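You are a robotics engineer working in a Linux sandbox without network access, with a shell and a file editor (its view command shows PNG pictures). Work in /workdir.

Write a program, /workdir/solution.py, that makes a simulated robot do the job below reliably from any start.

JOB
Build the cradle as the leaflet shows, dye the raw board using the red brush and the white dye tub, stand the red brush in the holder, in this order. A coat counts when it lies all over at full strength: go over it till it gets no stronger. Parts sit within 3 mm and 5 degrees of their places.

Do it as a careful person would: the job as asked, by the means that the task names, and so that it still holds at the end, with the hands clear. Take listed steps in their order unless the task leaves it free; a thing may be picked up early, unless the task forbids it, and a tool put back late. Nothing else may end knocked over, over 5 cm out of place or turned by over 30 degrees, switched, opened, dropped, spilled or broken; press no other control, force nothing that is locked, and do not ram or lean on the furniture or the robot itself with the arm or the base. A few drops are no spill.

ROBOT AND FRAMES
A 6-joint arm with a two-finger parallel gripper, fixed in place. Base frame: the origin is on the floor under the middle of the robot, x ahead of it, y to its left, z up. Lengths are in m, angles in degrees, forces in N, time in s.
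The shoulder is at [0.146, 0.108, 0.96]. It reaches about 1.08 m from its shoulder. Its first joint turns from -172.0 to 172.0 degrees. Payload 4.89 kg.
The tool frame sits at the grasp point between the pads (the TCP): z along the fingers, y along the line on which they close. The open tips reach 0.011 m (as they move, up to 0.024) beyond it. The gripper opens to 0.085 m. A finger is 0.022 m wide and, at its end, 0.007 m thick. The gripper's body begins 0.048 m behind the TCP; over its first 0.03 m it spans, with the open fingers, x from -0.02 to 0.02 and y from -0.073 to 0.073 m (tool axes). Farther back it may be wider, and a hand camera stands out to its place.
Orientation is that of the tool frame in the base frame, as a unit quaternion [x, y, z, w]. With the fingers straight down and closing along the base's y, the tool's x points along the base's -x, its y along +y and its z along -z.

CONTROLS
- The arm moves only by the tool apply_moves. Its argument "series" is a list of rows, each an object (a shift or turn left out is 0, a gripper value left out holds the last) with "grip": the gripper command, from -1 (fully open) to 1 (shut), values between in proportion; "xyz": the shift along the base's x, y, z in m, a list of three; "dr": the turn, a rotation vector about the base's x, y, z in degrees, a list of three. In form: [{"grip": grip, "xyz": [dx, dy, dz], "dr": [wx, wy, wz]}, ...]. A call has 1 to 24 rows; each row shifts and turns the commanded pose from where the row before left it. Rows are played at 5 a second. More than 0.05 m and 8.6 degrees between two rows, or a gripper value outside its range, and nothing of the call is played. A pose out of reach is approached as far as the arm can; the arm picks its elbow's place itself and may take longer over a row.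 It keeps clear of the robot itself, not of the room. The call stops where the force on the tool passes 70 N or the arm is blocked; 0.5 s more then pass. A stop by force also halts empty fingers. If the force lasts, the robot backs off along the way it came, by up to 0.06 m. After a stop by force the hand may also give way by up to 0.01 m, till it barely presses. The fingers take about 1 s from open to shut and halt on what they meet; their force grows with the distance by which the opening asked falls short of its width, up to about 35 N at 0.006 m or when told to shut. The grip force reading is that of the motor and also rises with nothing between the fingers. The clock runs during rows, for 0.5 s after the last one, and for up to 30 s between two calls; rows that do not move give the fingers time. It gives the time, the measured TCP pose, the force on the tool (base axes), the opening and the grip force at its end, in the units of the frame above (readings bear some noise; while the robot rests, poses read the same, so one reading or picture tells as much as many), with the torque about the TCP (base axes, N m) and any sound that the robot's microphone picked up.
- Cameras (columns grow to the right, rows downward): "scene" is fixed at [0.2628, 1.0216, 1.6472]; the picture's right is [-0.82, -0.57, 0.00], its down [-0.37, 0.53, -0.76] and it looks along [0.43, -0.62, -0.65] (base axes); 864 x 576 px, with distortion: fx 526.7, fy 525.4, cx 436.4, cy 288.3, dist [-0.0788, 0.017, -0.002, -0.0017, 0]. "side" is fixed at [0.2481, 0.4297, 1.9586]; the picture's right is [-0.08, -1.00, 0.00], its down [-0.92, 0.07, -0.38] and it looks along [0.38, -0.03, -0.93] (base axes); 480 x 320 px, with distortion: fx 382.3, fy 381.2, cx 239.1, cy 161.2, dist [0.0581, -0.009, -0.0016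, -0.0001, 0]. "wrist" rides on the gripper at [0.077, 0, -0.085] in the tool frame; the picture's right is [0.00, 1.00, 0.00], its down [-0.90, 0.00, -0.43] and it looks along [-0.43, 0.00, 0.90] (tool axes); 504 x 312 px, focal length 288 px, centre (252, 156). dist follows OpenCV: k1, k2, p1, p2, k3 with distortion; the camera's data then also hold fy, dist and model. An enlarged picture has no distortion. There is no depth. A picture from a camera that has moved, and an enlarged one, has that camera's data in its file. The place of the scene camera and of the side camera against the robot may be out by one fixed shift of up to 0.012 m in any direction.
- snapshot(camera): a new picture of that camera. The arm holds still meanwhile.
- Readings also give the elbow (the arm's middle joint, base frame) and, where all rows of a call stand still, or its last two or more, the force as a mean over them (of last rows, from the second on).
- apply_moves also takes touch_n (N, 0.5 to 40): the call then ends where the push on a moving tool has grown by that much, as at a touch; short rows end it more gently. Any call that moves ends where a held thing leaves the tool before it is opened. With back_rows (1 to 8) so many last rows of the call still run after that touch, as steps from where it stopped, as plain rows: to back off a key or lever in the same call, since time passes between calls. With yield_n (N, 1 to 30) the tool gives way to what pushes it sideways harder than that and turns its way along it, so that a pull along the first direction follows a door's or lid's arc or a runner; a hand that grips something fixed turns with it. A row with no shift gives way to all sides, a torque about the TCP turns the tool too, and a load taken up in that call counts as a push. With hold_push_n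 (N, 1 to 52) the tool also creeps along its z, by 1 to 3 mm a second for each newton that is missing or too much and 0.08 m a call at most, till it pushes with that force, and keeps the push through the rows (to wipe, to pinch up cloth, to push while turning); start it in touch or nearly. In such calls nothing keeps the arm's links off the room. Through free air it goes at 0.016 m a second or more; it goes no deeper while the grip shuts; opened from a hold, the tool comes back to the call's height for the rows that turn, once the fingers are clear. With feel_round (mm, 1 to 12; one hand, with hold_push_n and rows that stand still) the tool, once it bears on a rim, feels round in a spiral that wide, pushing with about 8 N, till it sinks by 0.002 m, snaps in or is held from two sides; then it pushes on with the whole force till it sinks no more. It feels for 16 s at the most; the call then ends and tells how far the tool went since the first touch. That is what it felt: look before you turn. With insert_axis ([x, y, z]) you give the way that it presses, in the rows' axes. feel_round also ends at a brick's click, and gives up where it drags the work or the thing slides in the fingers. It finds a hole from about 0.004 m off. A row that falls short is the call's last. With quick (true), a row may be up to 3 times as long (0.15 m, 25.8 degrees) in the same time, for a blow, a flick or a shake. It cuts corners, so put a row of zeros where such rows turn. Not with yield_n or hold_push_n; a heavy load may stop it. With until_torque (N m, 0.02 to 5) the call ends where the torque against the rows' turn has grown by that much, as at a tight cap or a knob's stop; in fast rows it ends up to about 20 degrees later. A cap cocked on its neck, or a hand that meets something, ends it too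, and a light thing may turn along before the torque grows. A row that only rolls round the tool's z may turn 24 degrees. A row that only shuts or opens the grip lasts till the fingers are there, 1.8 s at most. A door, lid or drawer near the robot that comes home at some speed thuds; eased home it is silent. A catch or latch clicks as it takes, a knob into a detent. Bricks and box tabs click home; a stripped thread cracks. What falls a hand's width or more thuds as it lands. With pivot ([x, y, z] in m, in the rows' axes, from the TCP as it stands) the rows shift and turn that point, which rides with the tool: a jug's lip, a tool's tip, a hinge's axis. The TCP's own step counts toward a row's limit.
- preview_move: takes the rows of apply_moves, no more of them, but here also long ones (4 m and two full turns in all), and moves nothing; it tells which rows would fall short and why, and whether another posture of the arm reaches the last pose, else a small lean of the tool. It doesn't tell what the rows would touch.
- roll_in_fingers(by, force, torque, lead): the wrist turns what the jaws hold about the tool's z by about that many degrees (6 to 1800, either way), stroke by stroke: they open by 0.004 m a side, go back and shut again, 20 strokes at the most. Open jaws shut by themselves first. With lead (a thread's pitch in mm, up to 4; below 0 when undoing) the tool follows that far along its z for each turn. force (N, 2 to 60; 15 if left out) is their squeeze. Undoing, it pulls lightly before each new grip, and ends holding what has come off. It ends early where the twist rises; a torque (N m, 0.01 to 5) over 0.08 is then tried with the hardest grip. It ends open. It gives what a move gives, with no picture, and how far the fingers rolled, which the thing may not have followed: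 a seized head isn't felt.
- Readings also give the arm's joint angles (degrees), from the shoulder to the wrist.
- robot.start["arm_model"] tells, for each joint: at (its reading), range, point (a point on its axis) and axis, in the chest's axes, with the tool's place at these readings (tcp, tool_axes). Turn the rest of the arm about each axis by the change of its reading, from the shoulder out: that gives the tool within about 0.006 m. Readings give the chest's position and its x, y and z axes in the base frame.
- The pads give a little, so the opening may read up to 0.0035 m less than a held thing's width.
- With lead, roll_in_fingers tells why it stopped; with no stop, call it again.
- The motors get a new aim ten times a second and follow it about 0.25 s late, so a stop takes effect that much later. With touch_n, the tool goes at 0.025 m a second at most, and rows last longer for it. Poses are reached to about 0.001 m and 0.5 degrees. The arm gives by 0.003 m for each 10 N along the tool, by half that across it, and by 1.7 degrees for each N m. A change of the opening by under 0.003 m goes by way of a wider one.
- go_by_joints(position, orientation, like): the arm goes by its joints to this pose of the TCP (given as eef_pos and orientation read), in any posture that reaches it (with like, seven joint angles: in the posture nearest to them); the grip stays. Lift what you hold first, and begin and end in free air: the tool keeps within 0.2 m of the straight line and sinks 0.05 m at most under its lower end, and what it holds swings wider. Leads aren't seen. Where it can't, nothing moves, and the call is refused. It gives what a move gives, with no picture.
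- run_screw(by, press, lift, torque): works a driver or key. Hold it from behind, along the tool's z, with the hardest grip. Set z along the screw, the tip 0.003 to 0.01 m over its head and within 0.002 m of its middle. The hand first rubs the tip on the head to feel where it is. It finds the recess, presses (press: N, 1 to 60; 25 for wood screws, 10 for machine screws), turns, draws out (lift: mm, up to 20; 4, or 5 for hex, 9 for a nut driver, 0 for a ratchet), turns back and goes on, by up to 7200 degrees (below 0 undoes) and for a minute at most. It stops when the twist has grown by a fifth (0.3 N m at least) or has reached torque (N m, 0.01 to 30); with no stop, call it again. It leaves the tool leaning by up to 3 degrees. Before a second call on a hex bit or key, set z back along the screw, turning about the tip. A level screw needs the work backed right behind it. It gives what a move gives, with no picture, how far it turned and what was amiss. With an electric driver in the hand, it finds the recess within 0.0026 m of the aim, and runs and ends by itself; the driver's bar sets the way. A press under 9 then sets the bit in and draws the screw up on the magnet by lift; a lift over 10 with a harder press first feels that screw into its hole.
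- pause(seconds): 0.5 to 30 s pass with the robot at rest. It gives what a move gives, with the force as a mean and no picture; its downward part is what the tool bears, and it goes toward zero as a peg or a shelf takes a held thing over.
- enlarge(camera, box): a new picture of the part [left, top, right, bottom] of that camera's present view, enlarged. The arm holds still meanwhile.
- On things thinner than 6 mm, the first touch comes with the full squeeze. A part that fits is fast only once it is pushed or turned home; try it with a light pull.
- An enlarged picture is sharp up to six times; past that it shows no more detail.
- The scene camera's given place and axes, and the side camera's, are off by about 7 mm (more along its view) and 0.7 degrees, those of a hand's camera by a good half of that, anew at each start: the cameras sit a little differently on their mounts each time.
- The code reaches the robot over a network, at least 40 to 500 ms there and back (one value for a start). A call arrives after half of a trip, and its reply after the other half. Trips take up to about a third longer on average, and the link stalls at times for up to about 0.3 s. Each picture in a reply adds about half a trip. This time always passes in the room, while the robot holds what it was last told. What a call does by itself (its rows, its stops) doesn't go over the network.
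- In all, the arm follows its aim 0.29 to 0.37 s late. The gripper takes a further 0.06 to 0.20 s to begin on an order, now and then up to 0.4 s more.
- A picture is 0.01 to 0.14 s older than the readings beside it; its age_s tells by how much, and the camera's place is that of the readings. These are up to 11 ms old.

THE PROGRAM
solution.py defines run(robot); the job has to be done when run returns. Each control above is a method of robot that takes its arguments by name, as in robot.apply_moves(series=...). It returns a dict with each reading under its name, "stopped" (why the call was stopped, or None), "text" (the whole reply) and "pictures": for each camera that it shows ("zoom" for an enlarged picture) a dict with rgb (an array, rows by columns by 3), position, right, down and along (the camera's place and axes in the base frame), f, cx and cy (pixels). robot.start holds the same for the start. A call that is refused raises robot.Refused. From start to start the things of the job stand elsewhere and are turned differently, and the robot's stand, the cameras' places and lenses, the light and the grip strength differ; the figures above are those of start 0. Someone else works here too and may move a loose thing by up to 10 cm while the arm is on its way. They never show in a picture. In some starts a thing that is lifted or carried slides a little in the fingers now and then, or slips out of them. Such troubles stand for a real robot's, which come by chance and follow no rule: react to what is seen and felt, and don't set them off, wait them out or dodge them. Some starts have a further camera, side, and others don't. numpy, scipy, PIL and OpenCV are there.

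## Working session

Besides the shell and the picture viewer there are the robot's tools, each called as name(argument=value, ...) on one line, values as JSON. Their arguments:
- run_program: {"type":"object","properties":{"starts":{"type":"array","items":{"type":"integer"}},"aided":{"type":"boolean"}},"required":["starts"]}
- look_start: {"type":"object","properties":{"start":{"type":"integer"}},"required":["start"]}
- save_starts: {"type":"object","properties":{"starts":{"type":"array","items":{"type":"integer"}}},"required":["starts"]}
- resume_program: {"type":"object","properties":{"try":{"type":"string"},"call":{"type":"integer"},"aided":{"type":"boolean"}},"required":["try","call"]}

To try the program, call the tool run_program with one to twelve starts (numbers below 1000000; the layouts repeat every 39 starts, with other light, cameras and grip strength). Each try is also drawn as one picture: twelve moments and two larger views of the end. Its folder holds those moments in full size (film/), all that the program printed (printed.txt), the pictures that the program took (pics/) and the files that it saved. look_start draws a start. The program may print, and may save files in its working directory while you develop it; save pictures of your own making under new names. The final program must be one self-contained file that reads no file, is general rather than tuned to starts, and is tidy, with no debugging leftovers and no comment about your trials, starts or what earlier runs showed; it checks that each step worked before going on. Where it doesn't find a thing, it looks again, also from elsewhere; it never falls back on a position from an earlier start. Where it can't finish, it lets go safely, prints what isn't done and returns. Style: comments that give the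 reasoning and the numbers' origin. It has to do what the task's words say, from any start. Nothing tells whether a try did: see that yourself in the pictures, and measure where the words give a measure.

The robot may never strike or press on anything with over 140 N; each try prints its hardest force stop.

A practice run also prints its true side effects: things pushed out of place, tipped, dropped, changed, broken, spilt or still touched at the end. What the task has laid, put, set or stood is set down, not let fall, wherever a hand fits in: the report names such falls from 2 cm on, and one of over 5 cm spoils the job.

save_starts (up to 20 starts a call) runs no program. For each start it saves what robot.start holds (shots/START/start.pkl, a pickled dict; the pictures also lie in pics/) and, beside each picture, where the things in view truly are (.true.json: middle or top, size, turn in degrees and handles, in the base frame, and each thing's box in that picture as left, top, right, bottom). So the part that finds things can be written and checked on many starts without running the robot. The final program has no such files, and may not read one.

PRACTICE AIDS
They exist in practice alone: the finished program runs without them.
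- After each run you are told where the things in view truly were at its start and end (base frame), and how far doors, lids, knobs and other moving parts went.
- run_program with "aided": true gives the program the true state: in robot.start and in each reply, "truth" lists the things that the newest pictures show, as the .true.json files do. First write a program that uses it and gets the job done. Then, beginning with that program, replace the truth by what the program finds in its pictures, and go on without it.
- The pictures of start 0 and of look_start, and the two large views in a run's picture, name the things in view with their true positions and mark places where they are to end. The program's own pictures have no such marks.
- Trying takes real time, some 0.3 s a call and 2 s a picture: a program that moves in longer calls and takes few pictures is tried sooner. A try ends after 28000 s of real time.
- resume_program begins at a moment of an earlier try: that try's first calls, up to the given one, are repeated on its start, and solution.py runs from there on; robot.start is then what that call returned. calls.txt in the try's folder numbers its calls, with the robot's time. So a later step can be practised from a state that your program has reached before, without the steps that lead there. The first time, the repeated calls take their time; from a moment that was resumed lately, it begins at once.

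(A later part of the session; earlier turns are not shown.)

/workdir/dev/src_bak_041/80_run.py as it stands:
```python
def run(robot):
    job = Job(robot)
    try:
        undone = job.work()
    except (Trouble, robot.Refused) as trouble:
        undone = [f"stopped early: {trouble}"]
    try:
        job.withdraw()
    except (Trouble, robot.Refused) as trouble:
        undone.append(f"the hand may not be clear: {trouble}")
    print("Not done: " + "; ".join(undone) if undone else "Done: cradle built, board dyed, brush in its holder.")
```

```bash
cd /workdir; cat dev/src/50_scout.py
```

```text
# ---------------------------------------------------------------- keeping track of the things
PARTS = (BEARER, BAR, BOARD)
BENCH_WHITE = (-190, 190), (-1, 0.08), (-0.45, 1)
HALF_TURN = flat((0, 0, 0), 180)
CERTAIN = 1.2  # a search scores edges and tint, each up to 1
# Yaws and tilts of three views of one place; the second set sees what lies behind something.
ROUND = (-45, (28, 0)), (0, (0, -15)), (45, (-28, 0))
BEYOND = (150, (20, 0)), (150, (0, 15)), (150, (-20, 0))
# Rows of survey poses (x, z and the y's), high over everything on the bench; the second is a second look.
SWEEPS = ((0.55, 1.25, (-0.2, 0.15, 0.5)), (0.62, 1.22, (0.55, 0.27, -0.03, -0.33)))


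class Scout:
    """Moves the hand about and knows where the things are."""

    def __init__(self, robot):
        self.arm = Arm(robot)
        self.eye = Eye(robot, self.arm)
        self.plan = Planner(self.arm, self.eye)
        self.things = self.plan.things
        self.held = self.grasp = None  # the thing in the fingers, and the tool's pose in its frame

    def all_of(self, *shapes):
        return [thing for thing in self.things if thing.shape in shapes]

    def others(self, thing):
        """The boxes of all other things whose places are known."""
        hulls = [other.hull for other in self.things if other is not thing and not other.unsure]
        return np.concatenate([self.plan.fixtures] + hulls)

    def top_of(self, part):
        """The uppermost of the parts that are stacked on this one, or else itself."""
        above = [other for other in self.all_of(*PARTS) if other is not self.held and not other.unsure
                 and other.centre[2] > part.centre[2] + 0.005 and gaps(part.hull, other.hull).min() < 0.002]
        return self.top_of(above[0]) if above else part

    def moving(self):
        hand = hand_boxes(self.arm.opening)
        return np.concatenate([hand, inv(self.grasp) @ self.held.shape.hull]) if self.held else hand

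    def travel(self, end):
        load = (inv(self.grasp) @ self.held.shape.middle)[:3, 3] if self.held else None
        self.arm.follow(self.plan.route(end, self.moving(), self.plan.obstacles(self.held), load))

    def missing(self, thing, frame, views):
        """Whether the views have that pose in plain sight and do not show the thing's tint there."""
        core, likeness = apply(frame, thing.shape.core), []
        for view in views:
            camera = view.camera[:3, 3]
            steep = unit(camera - core)[:, 2] > 0.75  # at a slant the tub's wall hides the dye
            plain = steep & ~blocked(camera, core, self.others(thing))
            like = self.eye.tinted(thing.shape.tint, [view], core)
            likeness += list(like[plain & np.isfinite(like)])
        return len(likeness) > 0.5 * len(core) and np.mean(likeness) < 0.25

    def look(self):
        """Takes a picture, and notes any loose thing that is not where it should be in it."""
        view = self.eye.look()
        if self.held:
            self.held.frame = self.arm.tool @ inv(self.grasp)
        for thing in self.all_of(TUB, BRUSH, *PARTS):
            if thing is not self.held and thing is self.top_of(thing) and self.missing(thing, thing.frame, [view]):
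                thing.unsure = True
        return view

    def look_at(self, target, distance, yaw, tilt=(0, 0)):
        self.travel(self.plan.viewpoint(np.asarray(target), distance, yaw, self.moving(), tilt))
        return self.look()

    def look_round(self, target, distance, sides=ROUND):
        """Three views from different sides, which together give heights and tilts."""
        return [self.look_at(target, distance, yaw, tilt) for yaw, tilt in sides]

    def go_aloft(self, x, y, z):
        """To a place high over the bench, facing it. Before anything is known the hand is high up already."""
        end = pose((x, y, z), (0, -15, 0)) @ DOWN
        if self.things:
            self.travel(end)
        else:
            self.arm.follow(self.arm.line(self.arm.tool, end) + [end])

    def sweep(self, x, z, places):
        views = []
        for y in places:
            self.go_aloft(x, y, z)
            views.append(self.look())
        return views

    def skim(self):
        """Views from low over the bench's front, where the hand's shade takes the glare off light wood."""
        views = []
        for place in apply(self.plan.origin, [(u, 0.1, 0) for u in np.arange(-0.6, 0.5, 0.15)]):
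            with contextlib.suppress(NoWay):
                views.append(self.look_at(place, 0.3, 0))
        return views

    def possible(self, shape, frame, covers):
        """Whether a thing can lie at that pose: on something and in nothing, but for the error of measuring."""
        large = covers[np.linalg.norm(covers[:, :3, :3], axis=1).max(1) > 0.01]  # dowels do go into a bearer
        return (gaps(frame @ shape.solid[:1], large).min() > -0.006
                and gaps(frame @ shape.solid, self.strip(height=-100)[None]).min() > -0.008
                and gaps(frame @ shape.hull, np.concatenate([covers, self.plan.ground])).min() < 0.008)

    def search(self, shape, views, region, rests, give, covers):
        """Looks for a shape in a region (a box), in any yaw and in postures near those given.

        Gives a score and the best pose, or 0 and None.
        Where `give` allows no change of height, the shape stands on the bench.
        """
        eye, found = self.eye, [(0, None)]
        for rest in rests:
            anchor = apply(rest, shape.core.mean(0))
            seeds = apply(region, eye.random.uniform(-1, 1, (60000, 3)))
            if not give[2]:
                seeds[:, 2] = self.plan.bench + anchor[2]
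            seeds = seeds[eye.tinted(shape.tint, views, seeds) > 0.4]
            seeds = seeds[~inside(seeds, swollen(covers, 0.002))]
            if not len(seeds):
                continue
            count = 10000
            lean = eye.random.standard_t(2, (count, 3)).clip(-8, 8) * give[3:] * (1.5, 1.5, 0)
            frames = (flat(seeds[eye.random.integers(len(seeds), size=count)], eye.random.uniform(0, 360, count))
                      @ pose(turn=lean) @ pose(-anchor) @ rest)
            for frame in eye.climb(shape, views, frames, give)[:6]:
                for reach in (6, 3):
                    frame, borne = eye.fit(shape, frame, views, give, covers, reach)
                frame, extra = self.orient(shape, frame, views, covers)
                match = eye.match(shape, views, frame)
                if borne > shape.enough and match > 0.25 and (shape is PLATE or self.possible(shape, frame, covers)):
                    found.append((borne + match + extra, frame))
        return max(found, key=lambda item: item[0])

    def orient(self, shape, frame, views, covers):
        """Turns a nail bar so that its row of four nails is where the model has it; says how plainly they show."""
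        if shape is not BAR:
            return frame, 0
        ways = frame, frame @ HALF_TURN
        shown = np.array([[self.eye.nails_shown(way, view, covers) for way in ways] for view in views])
        # Seen along the bar, the nails of a row run together and both ways look alike; such views have no say.
        # From above the right way shows ten times as plainly as the wrong one.
        telling = shown.max(1) > 2 * shown.min(1) + 0.01
        return ways[shown[telling].sum(0).argmax()], 2 * shown.mean(0).max()

    def strip(self, back=90, height=1):
        """The part of the bench that is worked on, from its front edge to so many mm behind the plate's middle."""
        return self.plan.origin @ boxes((-750, 650, -back, self.plan.front / MM, 0, height))[0]

    def lay_out(self, plate, views):
        """Goes by the plate from here on, and finds how far the bench's white top reaches in front of it."""
        self.plan.lay_out(plate.frame)
        depths = np.arange(0.1, 0.4, 0.005)
        lines = apply(plate.frame, [(u, v, 0) for v in depths for u in np.arange(-0.5, 0.5, 0.01)])
        white = np.nan_to_num(self.eye.tinted(BENCH_WHITE, views, lines)).reshape(len(depths), -1).mean(1)
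        self.plan.front = depths[white > 0.6 * white.max()].max()

    def discover(self, shape, looks, region, rest, give):
        """Finds one more thing of that shape, in the views of the first of the looks that shows it."""
        for views in (look() for look in looks):
            _, frame = self.search(shape, views, region, [rest], give, self.others(None))
            if frame is not None and (shape is not TUB or self.is_white(frame, views)):
                self.things.append(Thing(shape, frame))
                return self.things[-1]
        raise Trouble(f"did not find the {shape.name}")

    def is_white(self, tub, views):
        """Whether a vessel's rim is about as light as the bench, unlike that of the dark pot."""
        rim = apply(tub, circle(0.042, 0.056, 24))
        lightness = np.concatenate([sample(view.colour, view.project(rim))[:, 2] for view in views])
        return np.nanmedian(lightness) - self.eye.white[2] > -0.7

    def survey(self):
        """Finds everything, and on the way the camera's true place on the hand."""
        x, z, _ = SWEEPS[0]
        self.go_aloft(x, self.arm.tool[1, 3], z)  # outward first: close to the shoulder, the robot is in its own way
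        views = self.sweep(*SWEEPS[0])
        # Further looks are taken only when a thing is missed.
        looks = [lambda: views, functools.cache(lambda: views + self.sweep(*SWEEPS[1]))]
        self.eye.balance(views)
        plate = self.discover(PLATE, looks, boxes((400, 1100, -500, 900, 720, 900))[0], np.eye(4), FLOATING)
        if plate.frame[0, 1] > 0:
            plate.frame = plate.frame @ HALF_TURN
        self.eye.balance_on(plate.frame, views)
        self.lay_out(plate, views)
        # What stands tall has to be known before the hand comes lower.
        self.discover(LEAFLET, looks, self.strip(), PROPPED, SLIDING)
        holder = self.discover(HOLDER, looks, self.strip(), np.eye(4), SLIDING)
        brush = Thing(BRUSH, holder.frame @ IN_HOLDER)
        self.things.append(brush)
        # Seen from opposite sides and at a slant, the plate shows every error in the camera's given place.
        close = [self.look_at(plate.place, 0.32, yaw, tilt) for yaw, tilt in (
            (90, (25, 0)), (90, (0, 0)), (0, (0, -20)), (-90, (0, 0)), (-90, (-25, 0)))]
        # The bench's height is not yet known well enough to tell what it hides.
        before, covers = self.plan.bench, np.concatenate([thing.hull for thing in self.all_of(LEAFLET, HOLDER)])
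        for reach in (10, 10, 3):
            plate.frame, borne = self.eye.fit(PLATE, plate.frame, views + close, FLOATING, covers, reach,
                                              calibrate=True)
        if borne < 0.65:  # with only two of the plate's sides matched it comes to 0.55
            raise Trouble("could not calibrate the camera on the plate")
        self.lay_out(plate, views)
        for thing in self.all_of(LEAFLET, HOLDER):
            thing.frame = raised(thing.frame, self.plan.bench - before)
            thing.frame = self.eye.fit(thing.shape, thing.frame, views + close, SLIDING, self.others(thing), 6)[0]
        brush.frame, brush.unsure = holder.frame @ IN_HOLDER, False
        looks.insert(1, functools.cache(self.skim))
        for shape in (TUB, BOARD, BEARER, BEARER, BAR, BAR):
            self.discover(shape, looks, self.strip(), np.eye(4), SLIDING)

    def sighted(self, thing, views, give):
        """The pose at which the views show a thing near its last place, or None."""
        shape, covers = thing.shape, self.others(thing)
        frame, borne = self.eye.track(shape, thing.frame, views, give, covers, 6, roam=give, slide=0.1)
        # A plain fit stands even if it collides with where a neighbour is thought to be.
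        fits = borne > 0.8 or (borne > shape.enough and self.possible(shape, frame, covers))
        return self.orient(shape, frame, views, covers)[0] if fits and not self.missing(thing, frame, views) else None

    def confirm(self, thing, views, give):
        """Gives a thing's pose in the views; where they do not show it, it has to be searched for."""
        core = apply(thing.frame, thing.shape.core)
        if np.isfinite(self.eye.tinted(thing.shape.tint, views, core)).mean() < 0.2:
            return thing.frame  # too little of it is in the pictures to tell
        frame = self.sighted(thing, views, give)
        thing.unsure = frame is None
        if thing.unsure:
            raise Trouble(f"the {thing.shape.name} is not where it was")
        return frame

    def locate(self, thing, views, give=SLIDING):
        thing.frame = self.confirm(thing, views, give)

    def hunt(self, thing, views, region):
        """Searches a region for a loose thing, lying in any way that it can."""
        shape, covers = thing.shape, self.others(thing)
        if shape not in (BRUSH, *PARTS):
            return self.search(shape, views, region, [np.eye(4)], SLIDING, covers)
        rests = [about_length(shape, 90 * k) for k in range({BOARD: 1, BRUSH: 2}.get(shape, 4))]
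        score, frame = self.search(shape, views, region, rests + [ON_TIP] * (shape is BRUSH), TUMBLING, covers)
        if frame is None:
            return 0, None
        if shape is BEARER:
            frame = self.which_face(frame, views, covers)
        # What seems to lie a little in the bench lies on it, and what lies nearly flat on it lies quite flat.
        frame = raised(frame, np.clip(self.plan.bench - lowest(frame @ shape.hull), 0, 0.004))
        level = resting(shape, squared(frame), self.plan.bench)
        if abs(apply(level @ shape.hull, CORNERS) - apply(frame @ shape.hull, CORNERS)).max() < 0.003:
            frame = self.eye.fit(shape, level, views, SLIDING, covers, 2)[0]
        return score, frame

    def which_face(self, frame, views, covers):
        """A bearer is nearly square: of the ways it can lie along a line, takes that with most edges borne out."""
        upright, ways = np.degrees(np.arctan2(-frame[2, 1], frame[2, 2])), []
        for roll in (0, *(upright + np.arange(0, 360, 90))):
            turned = frame @ about_length(BEARER, roll)
            for reach in (6, 3):
                turned = self.eye.fit(BEARER, turned, views, TUMBLING, covers, reach)[0]
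            # An edge that does not show counts against it, and those of the notches count four times.
            whole, notches = ((self.eye.borne_out(shape, turned, views, covers) - 0.6).sum()
                              for shape in (BEARER, NOTCHES))
            ways.append((whole + 3 * notches, turned))
        return max(ways, key=lambda way: way[0])[1]

    def find_again(self, thing):
        """Searches for a thing that was moved or has fallen: first around its last place, then everywhere."""
        centre, found = np.append(thing.centre[:2], self.plan.bench + 0.03), [(0, None)]
        x, y, _ = apply(inv(self.plan.origin), centre) / MM
        near = self.plan.origin @ boxes((x - 200, x + 200, max(y - 200, -220), y + 200, 0, 160))[0]

        def examined(score, frame):  # what was seen from afar is only a hint
            if frame is None:
                return 0, None
            views = self.look_round(apply(frame, thing.shape.middle[:3, 3]), 0.28)
            return self.hunt(thing, views, swollen(frame @ thing.shape.hull, 0.03)[0])

        def nearby(sides):
            views = self.look_round(centre, 0.32, sides)
            stayed = self.sighted(thing, views, LEANING if thing.shape is BRUSH else SLIDING)
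            if stayed is not None and thing.shape in PARTS and abs(stayed[2, 0]) > 0.99:
                return np.inf, stayed  # it still stands on its end, as it was set down
            score, frame = self.hunt(thing, views, near)
            if frame is None:  # the search by colour misses what is half hidden
                return (0, None) if stayed is None else (CERTAIN, stayed)
            return (score, frame) if np.linalg.norm(frame[:2, 3] - centre[:2]) < 0.1 else examined(score, frame)

        def everywhere(sweep):
            views = self.sweep(*sweep) if sweep else self.skim()
            return examined(*self.hunt(thing, views, self.strip(back=220, height=150)))

        for way, poses in [(nearby, ROUND), (nearby, BEYOND)] + [(everywhere, sweep) for sweep in (*SWEEPS, None)]:
            with contextlib.suppress(NoWay):
                found.append(way(poses))
            score, frame = max(found, key=lambda item: item[0])
            if score > CERTAIN:
                break
        if frame is None:
            raise Trouble(f"did not find the {thing.shape.name} again")
        thing.frame, thing.unsure = frame, False
```

```bash
cd /workdir; cat dev/src/60_hand.py
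```

```text
# ---------------------------------------------------------------- taking and setting down
GIVE_ACROSS = 0.00015  # m per N: how the arm gives sideways, by its data sheet
# How a held thing may have moved, about the TCP: across, between the pads, down; and the turns about these.
IN_FINGERS = np.array([0.001, 0.0015, 0.003, 0.4, 1.5, 0.4])
ALONG_PADS = (1, 0, 1, 0, 1, 0)  # only in these ways can it go far
SLIDE = 0.012  # half a pad's width
SEATED = 0.0028  # a part that is not in rests at least 5 mm high, the depth of the shallowest notch
LIGHT_PUSH = 3.5  # N: a harder push would turn a part in the fingers
# Corners (mm) of the path on which a part is felt into its place: along it, across it, then in rows.
FEELING = ((4.5, 0), (-4.5, 0), (0, 0), (0, 3.5), (0, -3.5), (3, -3), (3, 3), (1.5, 3), (1.5, -3),
           (-1.5, -3), (-1.5, 3), (-3, 3), (-3, -3))


class Handler(Scout):
    """Takes things up, carries them and sets them down."""

    def headroom(self, part, frame):
        """How high a part must be over that pose to be free of whatever it sits in or on."""
        for height in (LIFT, 0.035, 0.05, 0.07, 0.1):
            if gaps(raised(frame, height) @ part.shape.hull, self.plan.obstacles(part)).min() > 0.006:
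                break
        return height

    def spread(self, part, tool, width):
        """Opens the fingers as wide as there is room for at that pose."""
        for opening in (width + 4 * PLAY, width + 2 * PLAY, width + PLAY):
            hand = hand_boxes(min(opening, WIDE_OPEN))
            if self.plan.room([tool, hovering(tool)], hand, self.plan.obstacles(part)).min() > 0.008:
                break
        self.arm.grip(opening)

    def take(self, part, grasp):
        """Looks closely at the part, grips it and lifts it."""
        arm, shape, planned = self.arm, part.shape, part.frame

        def aim(within=0.02):
            if abs(apply(part.frame @ shape.hull, CORNERS) - apply(planned @ shape.hull, CORNERS)).max() > within:
                raise Trouble(f"the {shape.name} lies otherwise than was planned for")
            return part.frame @ about_length(shape, grasp.roll) @ grasp.frame

        self.plan.failed.append(aim())  # until it has worked
        self.spread(part, aim(), grasp.width)
        views = [self.look_at(part.centre, 0.27, yaw_of(aim() @ DOWN))]
        self.locate(part, views)
        self.travel(hovering(aim(), highest(part.hull)))
        views.append(self.look())
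        earlier = part.frame
        self.locate(part, views[1:], 0.2 * SLIDING)
        aim(within=0.012)  # someone may have moved it while the arm was on its way
        fits = [self.eye.fit(shape, start, views, SLIDING, self.others(part)) for start in (part.frame, earlier)]
        part.frame = fits[1][0] if fits[1][1] > fits[0][1] + 0.1 else fits[0][0]
        tool = aim(within=0.006)
        part.unsure = True  # until it is in the fingers
        arm.settle(hovering(tool, highest(part.hull)), 0.0015)
        if arm.creep(tool, 0.017, touch=6):
            raise Trouble(f"the fingers met something on the way down to the {shape.name}")
        arm.settle(tool, MM)
        gripped = arm.tool
        arm.grip(0)
        if abs(arm.opening - grasp.width) > 0.005:
            raise Trouble(f"the fingers missed the {shape.name}")
        self.plan.failed.pop()
        # The pads square and centre the part; along it and in height it stays as the tool found it.
        off = apply(inv(tool), gripped[:3, 3]) * (1, 0, 1)
        self.held, self.grasp = part, grasp.frame @ pose(off)
        arm.holding, part.unsure = arm.opening, False
        if arm.creep(raised(gripped, self.headroom(part, part.frame)), 0.015, touch=20):
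            raise Trouble(f"the {shape.name} caught on something as it was lifted")
        # A part that lay flat may have been moved along between the open fingers.
        self.measure_hold(slide=0.1 if shape in PARTS and abs(planned[2, 0]) < 0.5 else SLIDE)
        if abs(self.grasp - grasp.frame)[0, 3] > 0.025:
            raise Trouble(f"the {shape.name} was gripped too far along")

    def measure_hold(self, slide=SLIDE):
        """Takes a picture and corrects how the held thing sits in the fingers."""
        part, views, tool = self.held, [self.look()], self.arm.tool
        pivot, covers = flat(tool[:3, 3], yaw_of(tool @ flat((0, 0, 0), 90)) - 90), self.others(part)
        frame, borne = self.eye.track(part.shape, part.frame, views, IN_FINGERS, covers, 10,
                                      roam=IN_FINGERS * ALONG_PADS, slide=slide, pivot=pivot)
        if borne < 0.35:
            raise Trouble(f"could not make out how the {part.shape.name} sits in the fingers")
        part.frame, self.grasp = frame, inv(frame) @ tool
        return views[0]

    def press_home(self, goal):
        """Lowers the held thing in short steps till it bears; returns how high over the goal it came to rest."""
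        arm, tool = self.arm, goal @ self.grasp
        free = arm.force
        for _ in range(50):
            push, left = arm.force - free, arm.tool[2, 3] - tool[2, 3]
            if push[2] > (3 if left < SEATED else 5) or left < -0.012:
                break
            # Where a dowel or a notch pushes it aside, that is the way in: go along with it.
            guided = (abs(push[:2]) > 1.5) & (self.held.shape is not BOARD)
            tool[:2, 3] = np.where(guided, arm.tool[:2, 3] + push[:2] * GIVE_ACROSS, tool[:2, 3])
            arm.straight(raised(tool, left - np.clip(left / 2, 0.0015, 0.003 if push[2] < 1.5 else 0.0015)))
        return arm.tool[2, 3] - tool[2, 3]

    def feel_about(self, goal):
        """Slides the held thing about under a light push, a millimetre at a time; returns whether it dropped in."""
        arm, start = self.arm, self.arm.tool
        for corner in FEELING:
            target = start[:3, 3] + goal[:3, :3] @ (*corner, 0) * MM
            for _ in range(10):
                way = (target - arm.tool[:3, 3]) * (1, 1, 0)
                if np.linalg.norm(way) < 0.0007 or arm.force @ unit(way) < -6:  # there, or against a wall
                    break
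                step = unit(way) * min(np.linalg.norm(way), 0.0012)
                arm.play([{"xyz": step.tolist()}, {}], hold_push_n=LIGHT_PUSH, insert_axis=[0, 0, -1])
                if arm.tool[2, 3] < start[2, 3] - 0.002:
                    return True
        return False

    def seat(self, goal):
        """Lowers the held thing into its place, by feel if it lands on a rim; returns whether it is in."""
        arm, home = self.arm, (goal @ self.grasp)[2, 3]
        # Held by its far end, the brush's length is known less well; and any depth in the holder will do.
        allowed = 0.015 if self.held.shape is BRUSH else SEATED
        if self.press_home(goal) < allowed:
            return True
        for _ in range(2):  # a bar drops twice: over the bearers, and into their notches
            if not self.feel_about(goal):
                break
            for _ in range(6):
                before = arm.tool[2, 3]
                arm.play([{}] * 5, hold_push_n=LIGHT_PUSH, insert_axis=[0, 0, -1], yield_n=2)
                if arm.tool[2, 3] > before - MM / 2:
                    break
            if arm.tool[2, 3] < home + allowed:
                return True
        return False

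    def attainable(self, goal):
        """The goal; tipped a little if the part has turned in the fingers so that the hand has no room there."""
        part = self.held
        for tip in (0, 2, -2, 4, -4, 6, -6):
            aim = goal @ part.shape.middle @ pose(turn=tip * self.grasp[:3, 1]) @ inv(part.shape.middle)
            aim = resting(part.shape, aim, lowest(goal @ part.shape.hull))
            tool = raised(aim @ self.grasp, 0.003)  # it may drop that last bit if the fingertips land first
            if np.isfinite(self.plan.strain(tool[None], self.arm.opening, self.plan.obstacles(part))[0]):
                return aim
        raise Trouble(f"the {part.shape.name} has slid too far in the fingers")

    def put(self, goal):
        """Carries the held thing to the goal, sets it down and lets go."""
        arm, part = self.arm, self.held
        height = self.headroom(part, goal)
        self.travel(raised(goal @ self.grasp, height))
        for _ in range(2):
            self.measure_hold()
            aim = self.attainable(goal)
            arm.settle(raised(aim @ self.grasp, height - 0.004))
            if self.seat(aim):
                return self.let_go()
            arm.creep(raised(arm.tool, goal[2, 3] + height - (arm.tool @ inv(self.grasp))[2, 3]), 0.015, touch=20)
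        raise Trouble(f"the {part.shape.name} would not go into its place")

    def let_go(self):
        arm, part, tool = self.arm, self.held, self.arm.tool
        part.frame, self.held = tool @ inv(self.grasp), None
        self.spread(part, tool, arm.opening)
        if arm.creep(hovering(tool, highest(part.hull)), 0.025, touch=6):
            part.unsure = True
            raise Trouble(f"the fingers caught on the {part.shape.name}")

    def deliver(self, goal):
        """Puts the held thing at the goal and looks how it has come to rest."""
        part = self.held
        self.put(goal)
        part.frame = resting(part.shape, squared(part.frame), lowest(goal @ part.shape.hull))
        if part.shape is BRUSH:  # it may lean, which one view does not tell from a change of height
            self.locate(part, self.look_round(part.centre, 0.25), LEANING)
        else:
            self.locate(part, [self.look_at(part.centre, 0.27, yaw_of(self.arm.tool @ DOWN))])

    def set_aside(self):
        """Sets the held part down on the nearest free place, on a face that the present hold allows."""
        part, hand = self.held, hand_boxes(self.arm.opening + PLAY)
        part.frame = self.arm.tool @ inv(self.grasp)
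        rests = [about_length(part.shape, 90 * k) @ inv(part.shape.middle) for k in range(4)]
        rests = [pose(turn=turn_of(rest)) for rest in rests if (rest @ self.grasp)[2, 2] < -0.2]
        for spot in self.plan.spots(part, rests or [pose(turn=turn_of(squared(part.frame)))], part.place):
            tool = spot @ self.grasp
            tool = raised(tool, np.clip(self.plan.bench + 0.002 - lowest(tool @ hand), 0, 0.015))
            if self.plan.strain(tool[None], self.arm.opening + PLAY, self.plan.obstacles(part), steep=0.2)[0] < 3:
                self.travel(raised(tool, LIFT))
                self.press_home(tool @ inv(self.grasp))
                part.unsure = True
                return self.let_go()
        raise Trouble(f"found no place to set the {part.shape.name} down")

    def give_up_hold(self):
        """As a last resort lowers the held thing where it is, as far as the hand has room, and lets go."""
        tools = pose(np.outer(np.arange(0, 0.3, 0.005), (0, 0, -1))) @ self.arm.tool
        room = self.plan.room(tools, hand_boxes(self.arm.opening + PLAY), self.plan.obstacles(self.held))
        clear = np.cumprod((room > 0.012) & (self.arm.spare_reach(tools) > 0)).sum()
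        self.arm.straight(tools[max(clear - 1, 0)], touch_n=3)
        self.let_go()

    def make_room(self, part):
        """Frees a part that the fingers cannot get around: presses on it, or on its neighbour, and slides that away."""
        arm, part.unsure = self.arm, True
        mover, tool, shift = self.plan.way_to_slide(part)
        arm.grip(0)
        self.travel(raised(tool, 0.02))
        mover.unsure = True
        if arm.creep(raised(tool, -0.022), 0.014, touch=3):  # a bar's ends lie 18 mm under its nails' points
            path = [arm.tool] * 5 + arm.line(arm.tool, shift @ arm.tool, 0.005)  # the push builds up first
            arm.follow(path, hold_push_n=8, insert_axis=[0, 0, -1])
            mover.frame = shift @ mover.frame
        raise Trouble(f"the fingers had no room around the {part.shape.name}")

    def bring(self, parts, goals):
        """Moves one of the parts to one of the goals or, where no one grasp does that, a stage toward it."""
        ways = {part: self.plan.ways_to_take(part, part.frame) for part in parts}
        grasp, part, goal = min(((self.plan.best_for(part, ways[part], [goal]), part, goal)
                                 for part in parts for goal in goals), key=lambda option: option[0].cost)
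        if grasp.cost > 7:
            for other in filter(ways.get, parts):
                staged, spot = self.plan.by_way_of(other, ways[other], goals)
                if staged.cost + 1 < grasp.cost:
                    grasp, part, goal = staged, other, spot
        if grasp.frame is None:
            return self.make_room(part)
        self.take(part, grasp)
        self.deliver(goal)
```

```bash
cd /workdir; cat dev/src/70_job.py dev/src/80_run.py; cat dev/src/90_dev.py
```

```text
# ---------------------------------------------------------------- the job
# The cradle as the leaflet shows it, in the plate's frame (x along it, y toward the robot): the bearers on
# the dowels, the bars in their notches with both rows of four nails toward -x, the board on the nails.
SEATS = ((BEARER, flat((0, -0.042, 0.009), 0)), (BEARER, flat((0, 0.042, 0.009), 0)),
         (BAR, flat((0.095, 0, 0.020), -90)), (BAR, flat((-0.095, 0, 0.020), -90)),
         (BOARD, flat((0, 0, 0.056), 0)))
LANES = (-0.014, 0.014)  # the brush is 26 mm wide and the board 56 mm
STROKE_END = 0.103  # the 10 mm thick tip stays on the board, whose ends are at 112 mm
DIPPED = 0.014  # the tip's height in the tub: the dye stands 38 mm high, so it wets 24 of the bristles' 38 mm
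BRUSH_PUSH = 3  # N: enough to lay dye on, too little to drag or tip the board on its nails
# The coat is read as log(G / B), since red clips in a bright picture, in 8 patches a lane of 9 points each.
# The brush hides the very middle.
PATCHES = MM * np.array([[(x + dx, np.sign(lane) * y, 16) for dx in (-5, 0, 5) for y in (12, 16, 20)]
                         for lane in LANES for x in (-99, -74, -49, -24, 24, 49, 74, 99)])
DYED, NO_STRONGER = 0.10, 0.03  # a full coat adds about 0.3 to the raw wood's reading, which repeats within 0.015
MOST_ROUNDS, MOST_STEPS = 7, 100  # without setbacks it takes 2 rounds and 9 steps
MOST_SETBACKS = 14  # at any one stage of the work


class Job(Handler):
    def __init__(self, robot):
        super().__init__(robot)
        self.coated = False
        self.shades = []  # the board's patches: raw, and then after each round

    def goals(self, shape, seat):
        goal = self.plan.origin @ seat
        return [goal] if shape is BAR else [goal, goal @ HALF_TURN]

    def occupant(self, shape, seat):
        """The part that is in that seat, with some margin against the 3 mm and 5 degrees allowed."""
        for part, goal in itertools.product(self.all_of(shape), self.goals(shape, seat)):
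            off = inv(goal) @ part.frame
            if np.linalg.norm(off[:2, 3]) < 0.0024 and abs(off[2, 3]) < 0.003 and np.linalg.norm(turn_of(off)) < 2.5:
                return part
        return None

    def open_seat(self):
        return next((seat for seat in SEATS if not self.occupant(*seat)), None)

    def brush_stands(self):
        """Whether the brush's tip is on the floor of the holder's slot, with the handle up."""
        brush = inv(self.all_of(HOLDER)[0].frame) @ self.all_of(BRUSH)[0].frame
        return not self.held and brush[2, 0] > 0.97 and (abs(apply(brush, TIP)) < (0.012, 0.008, 0.012)).all()

    def build(self, shape, seat):
        """Fills a seat, after clearing away any part that lies in the way from above."""
        settled = [self.occupant(*other) for other in itertools.takewhile(lambda other: other[1] is not seat, SEATS)]
        settled += [self.occupant(*other) for other in SEATS if other[0] is shape]
        loose = [part for part in self.all_of(*PARTS) if part not in settled]
        goals = self.goals(shape, seat)
        shaft = np.concatenate([raised(goals[0], up) @ shape.hull for up in (0, 0.02, 0.04)])
        in_the_way = [part for part in loose if gaps(part.hull, shaft).min() < 0.003]
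        in_the_way.sort(key=lambda part: -highest(part.hull))
        tops = [self.top_of(part) for part in in_the_way[:1] or loose if part.shape is shape or in_the_way]
        fitting = [part for part in tops if part.shape is shape]
        if fitting:
            return self.bring(fitting, goals)
        grasps = self.plan.ways_to_take(tops[0], tops[0].frame)
        if not grasps:
            return self.make_room(tops[0])
        self.take(tops[0], grasps[0])
        self.set_aside()

    def stand_brush(self):
        holder, brush = self.all_of(HOLDER)[0], self.all_of(BRUSH)[0]
        goals = [holder.frame @ turn @ IN_HOLDER for turn in (np.eye(4), HALF_TURN)]
        if not self.held:
            return self.bring([brush], goals)
        self.deliver(min(goals, key=lambda goal: np.linalg.norm(turn_of(inv(goal) @ brush.frame))))

    def upright_at(self, point):
        """The brush's pose with its tip at that point and its breadth across the board."""
        brush, yaw = self.all_of(BRUSH)[0], yaw_of(self.plan.origin)
        options = [flat(point, yaw + turn) @ ON_TIP for turn in (0, 180)]
        return max(options, key=lambda frame: frame[:3, 1] @ brush.frame[:3, 1])

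    def take_brush(self):
        brush, tub, holder = (self.all_of(shape)[0] for shape in (BRUSH, TUB, HOLDER))
        board = self.occupant(*SEATS[-1])
        self.locate(tub, [self.look_at(tub.centre, 0.27, 0)])
        views = self.look_round(holder.place + (0, 0, 0.08), 0.25)
        frame, borne = self.eye.fit(HOLDER, holder.frame, views, SLIDING, self.others(holder), 6)
        if borne > HOLDER.enough:  # it is screwed down, so these close views can only make its place more exact
            holder.frame = frame
        self.locate(brush, views, LEANING)
        stroke_ends = apply(board.frame, [(x, y, BOARD.size[2]) for x in (-STROKE_END, STROKE_END) for y in LANES])
        points = [*stroke_ends, tub.place + (0, 0, DIPPED)]
        ways = [grasp for grasp in self.plan.ways_to_take(brush, brush.frame, rolled=False) if grasp.width < 0.015]
        grasp = self.plan.best_for(brush, ways, [self.upright_at(point) for point in points])
        if grasp.frame is None:
            raise Trouble("found no grasp of the brush that reaches tub and board")
        self.take(brush, grasp)

    def dip(self):
        """Dips the bristles, and lets them drain over the dye so that they do not drip on the way."""
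        arm, tub = self.arm, self.all_of(TUB)[0]

        def tool(height):
            return self.upright_at(tub.place + (0, 0, height)) @ self.grasp

        self.travel(tool(0.08))
        self.locate(tub, [self.measure_hold()])
        arm.settle(tool(0.08), 0.003)
        touched = arm.creep(tool(DIPPED), 0.035, touch=3)
        arm.play([{}] * 5)
        arm.straight(tool(0.05), 0.01)
        arm.play([{}] * 24)
        arm.straight(tool(0.085), 0.01)
        if touched:
            tub.unsure = True
            raise Trouble("the brush met something in the tub")

    def paint(self, board, lane):
        """Four strokes along one half of the board, beginning and ending in its middle."""
        arm = self.arm

        def tool(x, height):
            return self.upright_at(apply(board.frame, (x, lane, BOARD.size[2] + height))) @ self.grasp

        self.travel(tool(0, 0.02))
        self.measure_hold()
        free = arm.force[2]
        arm.settle(tool(0, 0.004), MM)
        for _ in range(20):
            if arm.force[2] - free > 1.5:
                break
            arm.straight(tool(0, arm.tool[2, 3] - tool(0, 0)[2, 3] - MM))
        else:
            raise Trouble("the brush did not reach the board")
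        # Each stroke goes in three parts, so that the drift is made good before the board's end.
        for x in np.array([0.7, 1, 0, -0.7, -1, 0, 0.7, 1, 0, -0.7, -1, 0]) * STROKE_END:
            aim = tool(x, 0)
            aim[2, 3] = arm.tool[2, 3]
            arm.straight(aim, 0.012, hold_push_n=BRUSH_PUSH, insert_axis=[0, 0, -1])
        arm.straight(raised(arm.tool, 0.02), 0.01)

    def measure_coat(self, board):
        """Reads the board's patches, seen past the brush while that is held low over the plate's front."""
        points = apply(board.frame, PATCHES.reshape(-1, 3))

        def off_centre(tool):
            seen = apply(inv(tool @ self.eye.mount), points)
            return abs(seen[:, :2] / seen[:, 2:] / (0.8, 0.45)).max()  # 1 is near the picture's border

        tools = [self.upright_at(apply(self.plan.origin, (0, y, z))) @ self.grasp
                 for z in (0.092, 0.12) for y in (0.03, 0.045, 0.06, 0.08)]
        self.travel(min(tools, key=lambda tool: max(off_centre(tool), 1)))
        view = self.measure_hold()
        self.confirm(board, [view], 0.2 * SLIDING)
        colour = sample(view.colour, view.project(points))
        colour[blocked(view.camera[:3, 3], points, swollen(self.held.hull, 0.002))] = np.nan
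        return np.ma.masked_invalid(colour[:, 1]).reshape(len(PATCHES), -1).mean(1)

    def dye(self):
        """One more round over the whole board; the coat is done when a round has made it no stronger."""
        if not self.held:
            self.take_brush()
        board = self.occupant(*SEATS[-1])
        if not self.shades:
            self.shades.append(self.measure_coat(board))
        for lane in LANES:
            self.dip()
            self.paint(board, lane)
        self.shades.append(self.measure_coat(board))
        raw, (before, now) = self.shades[0], self.shades[-2:]
        self.coated = bool((now - before).max() < NO_STRONGER and (now - raw).min() > DYED)

    def recover(self, first_try):
        """Gets back to an empty hand in free air after a step went wrong."""
        arm, part = self.arm, self.held
        if part and not arm.holding:  # it fell, shortly before the arm stopped
            part.frame, part.unsure, self.held = arm.tool @ inv(self.grasp), True, None
            back = arm.last[:3, 3] - arm.tool[:3, 3]
            part.frame = pose(back * min(0.5, 0.07 / (np.linalg.norm(back) + MM))) @ part.frame
        if self.held:
            if lowest(arm.tool @ inv(self.grasp) @ part.shape.hull) < self.plan.bench + 0.08:
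                arm.straight(raised(arm.tool, 0.02), touch_n=15)
            return self.stand_brush() if part.shape is BRUSH and first_try else self.set_aside()
        if arm.opening < 0.075:
            arm.grip(arm.opening + PLAY if arm.opening > 0.005 else 0.02)
        rise = np.clip(self.plan.bench + 0.2 - arm.tool[2, 3], 0, 0.08)  # the brush in its holder is 0.17 m high
        arm.straight(raised(arm.tool, rise), touch_n=15)
        arm.grip(WIDE_OPEN)

    def step(self):
        """Does the next thing that the state of the work calls for; returns whether all is done."""
        unsure = [thing for thing in self.things if thing.unsure]
        seat = self.open_seat()
        dyeing = not self.coated and len(self.shades) <= MOST_ROUNDS
        if self.held and self.held.shape is not BRUSH:
            self.set_aside()
        elif self.held and (unsure or seat or not dyeing):
            self.stand_brush()
        elif unsure:
            self.find_again(unsure[0])
        elif not self.held and not self.brush_stands():
            self.stand_brush()
        elif seat:
            self.coated = False  # a last round follows any work on the cradle, which keeps the order of the steps
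            self.build(*seat)
        elif dyeing:
            self.dye()
        else:
            return self.inspect()
        return False

    def inspect(self):
        """A last look at the board; what lies under it is held in place by dowels and notches."""
        board = self.occupant(*SEATS[-1])
        self.locate(board, [self.look_at(board.centre, 0.28, yaw) for yaw in (0, -60)])
        return not self.open_seat() and not any(thing.unsure for thing in self.things)

    def work(self):
        """Works till the job is done or no headway is made; returns what is left undone."""
        self.survey()
        farthest, setbacks = 0, 0
        for _ in range(MOST_STEPS):
            reached = sum(self.occupant(*seat) is not None for seat in SEATS) + len(self.shades)
            if reached > farthest:
                farthest, setbacks = reached, 0
            try:
                if self.step():
                    break
            except Trouble as trouble:
                print(f"Setback: {trouble}")
                setbacks += 1
                for attempt in range(3):
                    try:
                        self.recover(attempt == 0)
                        break
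                    except Trouble as further:
                        print(f"Setback: {further}")
                if setbacks > MOST_SETBACKS:
                    break
        checks = [(self.open_seat(), "the cradle is not complete"),
                  (not self.coated, "the coat is not known to be at full strength"),
                  (not self.brush_stands(), "the brush is not in the holder")]
        checks += [(thing.unsure, f"the {thing.shape.name} was lost from sight") for thing in self.things]
        return [text for undone, text in checks if undone]

    def withdraw(self):
        """Lets go of whatever is still held, resting on what is under it, and takes the hand up and away."""
        if self.held:
            self.give_up_hold()
        x, z, _ = SWEEPS[0]
        self.go_aloft(x, 0.1, z)


def run(robot):
    job = Job(robot)
    try:
        undone = job.work()
    except Exception as error:  # whatever has happened, the hand still has to let go and get clear
        undone = [f"stopped early: {error}"]
    try:
        job.withdraw()
    except (Trouble, robot.Refused) as trouble:
        undone.append(f"the hand may not be clear: {trouble}")
    print("Not done: " + "; ".join(undone) if undone else "Done: cradle built, board dyed, brush in its holder.")


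Lost=Trouble
import pickle as _pk, time as _time, traceback as _tb
LOG=[]; J=[None]; STOP_AFTER=None
def _truth_of(t,T,off):
    c=apply(t.frame,(0,0,{BEARER:.012,BAR:.018,BOARD:.0083,BRUSH:.006,TUB:.028}.get(t.shape,0)))
    c2=[x for x in T if 'centre' in x and x['name'] in {BEARER:['notched bearer'],BAR:['short nail bar'],BOARD:['raw board'],BRUSH:['red brush'],TUB:['white dye tub']}.get(t.shape,[])]
    if not c2: return ''
    x=min(c2,key=lambda x:np.linalg.norm(c-x['centre'])); yaw=wrap(yaw_of(t.frame)-x['yaw']-(90 if t.shape is BAR else 0))
    if t.shape is not BAR: yaw=wrap(2*yaw)/2
    tilt=np.degrees(np.arccos(np.clip(t.frame[2,0 if t.shape is BRUSH else 2],-1,1)))
    return f"err {((c-x['centre'])*1000).round(1)}"+('' if t.shape in(TUB,BRUSH) else f" yaw {yaw:.1f}")+(f" tilt {tilt:.0f}/{x['tilt']}" if x['tilt'] or tilt>1.5 else '')
def _err(t): return f"{t.shape.name} {_truth_of(t,LOG[-1]['truth'] or [],0)}"
_look=Eye.look
def _dev_look(self):
    import sys
    r=self.robot.snapshot(camera='wrist'); p=dict(r['pictures']['wrist']); v=View(self,p,self.arm.opening); rgb=p.pop('rgb'); p['png']=cv2.imencode('.png',rgb[:,:,::-1])[1]; j=J[0]
    f=sys._getframe(2)
    while f.f_code.co_name in('look_at','look_round','<listcomp>','wrapped','look'): f=f.f_back
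    LOG.append(dict(tag=f.f_code.co_name,cam='wrist',pic=p,reading={k:x for k,x in self.arm.reading.items() if k not in('pictures','text','truth')},truth=r.get('truth'),things=[(t.shape.name,t.frame.copy(),t.unsure) for t in j.things],
        held=None if not j.held else (j.held.shape.name,j.grasp.copy()),correction=self.correction.copy(),white=self.white.copy(),mount=self.given_mount,origin=j.plan.origin))
    v.index=len(LOG)-1
    return v
Eye.look=_dev_look
def _wrap(cls,name,before=None,after=None):
    f=getattr(cls,name)
    def wrapped(self,*a,**k):
        b=before(self,*a,**k) if before else None; r=f(self,*a,**k)
        if after: after(self,r,b,*a,**k)
        return r
    setattr(cls,name,wrapped)
_Q=[0]
_wrap(Eye,'fit',after=lambda s,r,b,*a,**k:_Q.__setitem__(0,r[1]))
_wrap(Scout,'survey',after=lambda s,r,b:print('survey',s.plan.origin[:3,3].round(4),round(yaw_of(s.plan.origin),2),'cam',(s.eye.correction[:3,3]*1000).round(1),turn_of(s.eye.correction).round(2),'front',round(s.plan.front,3),
   *[f"\n   {t.shape.name} {(apply(inv(s.plan.origin),t.place)*1000).round(1)} {yaw_of(t.frame):.1f} {_truth_of(t,[x for e in LOG[:3] for x in e['truth'] or []],0)}" for t in s.things[1:]]))
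_wrap(Eye,'track',after=lambda s,r,b,*a,**k:_Q.__setitem__(0,r[1]))
_wrap(Scout,'sighted',after=lambda s,r,b,t,v,*a:print(f"   sight #{v[-1].index}/{len(v)} q{_Q[0]:.2f}",_err(Thing(t.shape,r)) if r is not None else t.shape.name+' NONE '+_err(t)))
def _limit(s,*a):
    if s.arm.reading['clock']>LIMIT[0]: raise KeyboardInterrupt('dev time limit')
LIMIT=[1500]
_wrap(Job,'step',before=_limit)
_wrap(Scout,'find_again',before=lambda s,t:print('find_again',t.shape.name,t.place.round(3),'#',len(LOG)),after=lambda s,r,b,t:print(f'   found q{_Q[0]:.2f}',t.place.round(3),_err(t)))
_wrap(Handler,'take',before=lambda s,p,g:print(f"take {p.shape.name} t={s.arm.reading['clock']} cost {g.cost:.1f} roll {g.roll} w {g.width:.3f} at {(g.frame[:3,3]*1000).round()} z {(p.frame@g.frame)[:3,2].round(2)}"))
_wrap(Handler,'measure_hold',before=lambda s,**k:s.grasp.copy(),after=lambda s,r,b,**k:print(f"   hold #{r.index} q{_Q[0]:.2f} moved {((b@inv(s.grasp))[:3,3]*1000).round(1)} {turn_of(b@inv(s.grasp)).round(1)}",_err(s.held)))
_wrap(Handler,'feel_about',before=lambda s,g:(s.arm.tool,s.arm.reading['clock']),after=lambda s,r,b,g:print(f"   felt {r} at {(g[:3,:3].T@(s.arm.tool-b[0])[:3,3]*1000).round(1)} in {s.arm.reading['clock']-b[1]:.0f}s F {s.arm.force}"))
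_wrap(Handler,'seat',after=lambda s,r,b,g:print(f"   seat {r} left {(s.arm.tool-g@s.grasp)[2,3]*1000:.1f} F {s.arm.force}"))
_wrap(Handler,'press_home',after=lambda s,r,b,g:print(f"   pressed left {r*1000:.1f} off {((s.arm.tool@inv(s.grasp)-g)[:2,3]*1000).round(1)} F {s.arm.force}"))
_wrap(Job,'measure_coat',after=lambda s,r,b,bd:print(f'   coat #{len(LOG)-1}',((r-(s.shades[0] if s.shades else 0))*100).round().filled(-99).astype(int).tolist()))
_wrap(Job,'paint',before=lambda s,b,l:_F.clear(),after=lambda s,r,b,*a:print('   paint F',_F[-16:]))
_F=[]
_wrap(Arm,'play',after=lambda s,r,b,*a,**k:_F.append(round(float(s.force[2]),1)))
_run=run; _init=Job.__init__
def _dev_init(self,robot): J[0]=self; _init(self,robot)
Job.__init__=_dev_init
def run(robot):
    t=_time.process_time()
    with open('log.txt','w') as f, contextlib.redirect_stdout(f):
        try: _run(robot)
        except BaseException: print(_tb.format_exc().rstrip())
    T=open('log.txt').read(); print(T.split('\n')[-2][:100],'| setbacks',T.count('Setback'))
    _pk.dump(LOG,open('log.pkl','wb'))
_wrap(Planner,'way_to_slide',after=lambda s,r,b,p:print('slide',r[0].shape.name,'self' if r[0] is p else 'other',(apply(inv(r[0].frame),r[1][:3,3])*1000).round(),r[1][:3,2].round(2),(r[2][:3,3]*1000).round()))
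_wrap(Planner,'by_way_of',after=lambda s,r,b,*a:print('   staged',round(r[0].cost,1),None if r[1] is None else (apply(inv(s.origin),r[1][:3,3])*1000).round()))
_wrap(Handler,'attainable',after=lambda s,r,b,g:np.linalg.norm(turn_of(r@inv(g)))>1 and print('   tipped',np.linalg.norm(turn_of(r@inv(g))).round()))
_work=Job.work
def _dev_work(s):
    try: return _work(s)
    except Trouble: raise
    except Exception: print(_tb.format_exc()); raise
Job.work=_dev_work
```

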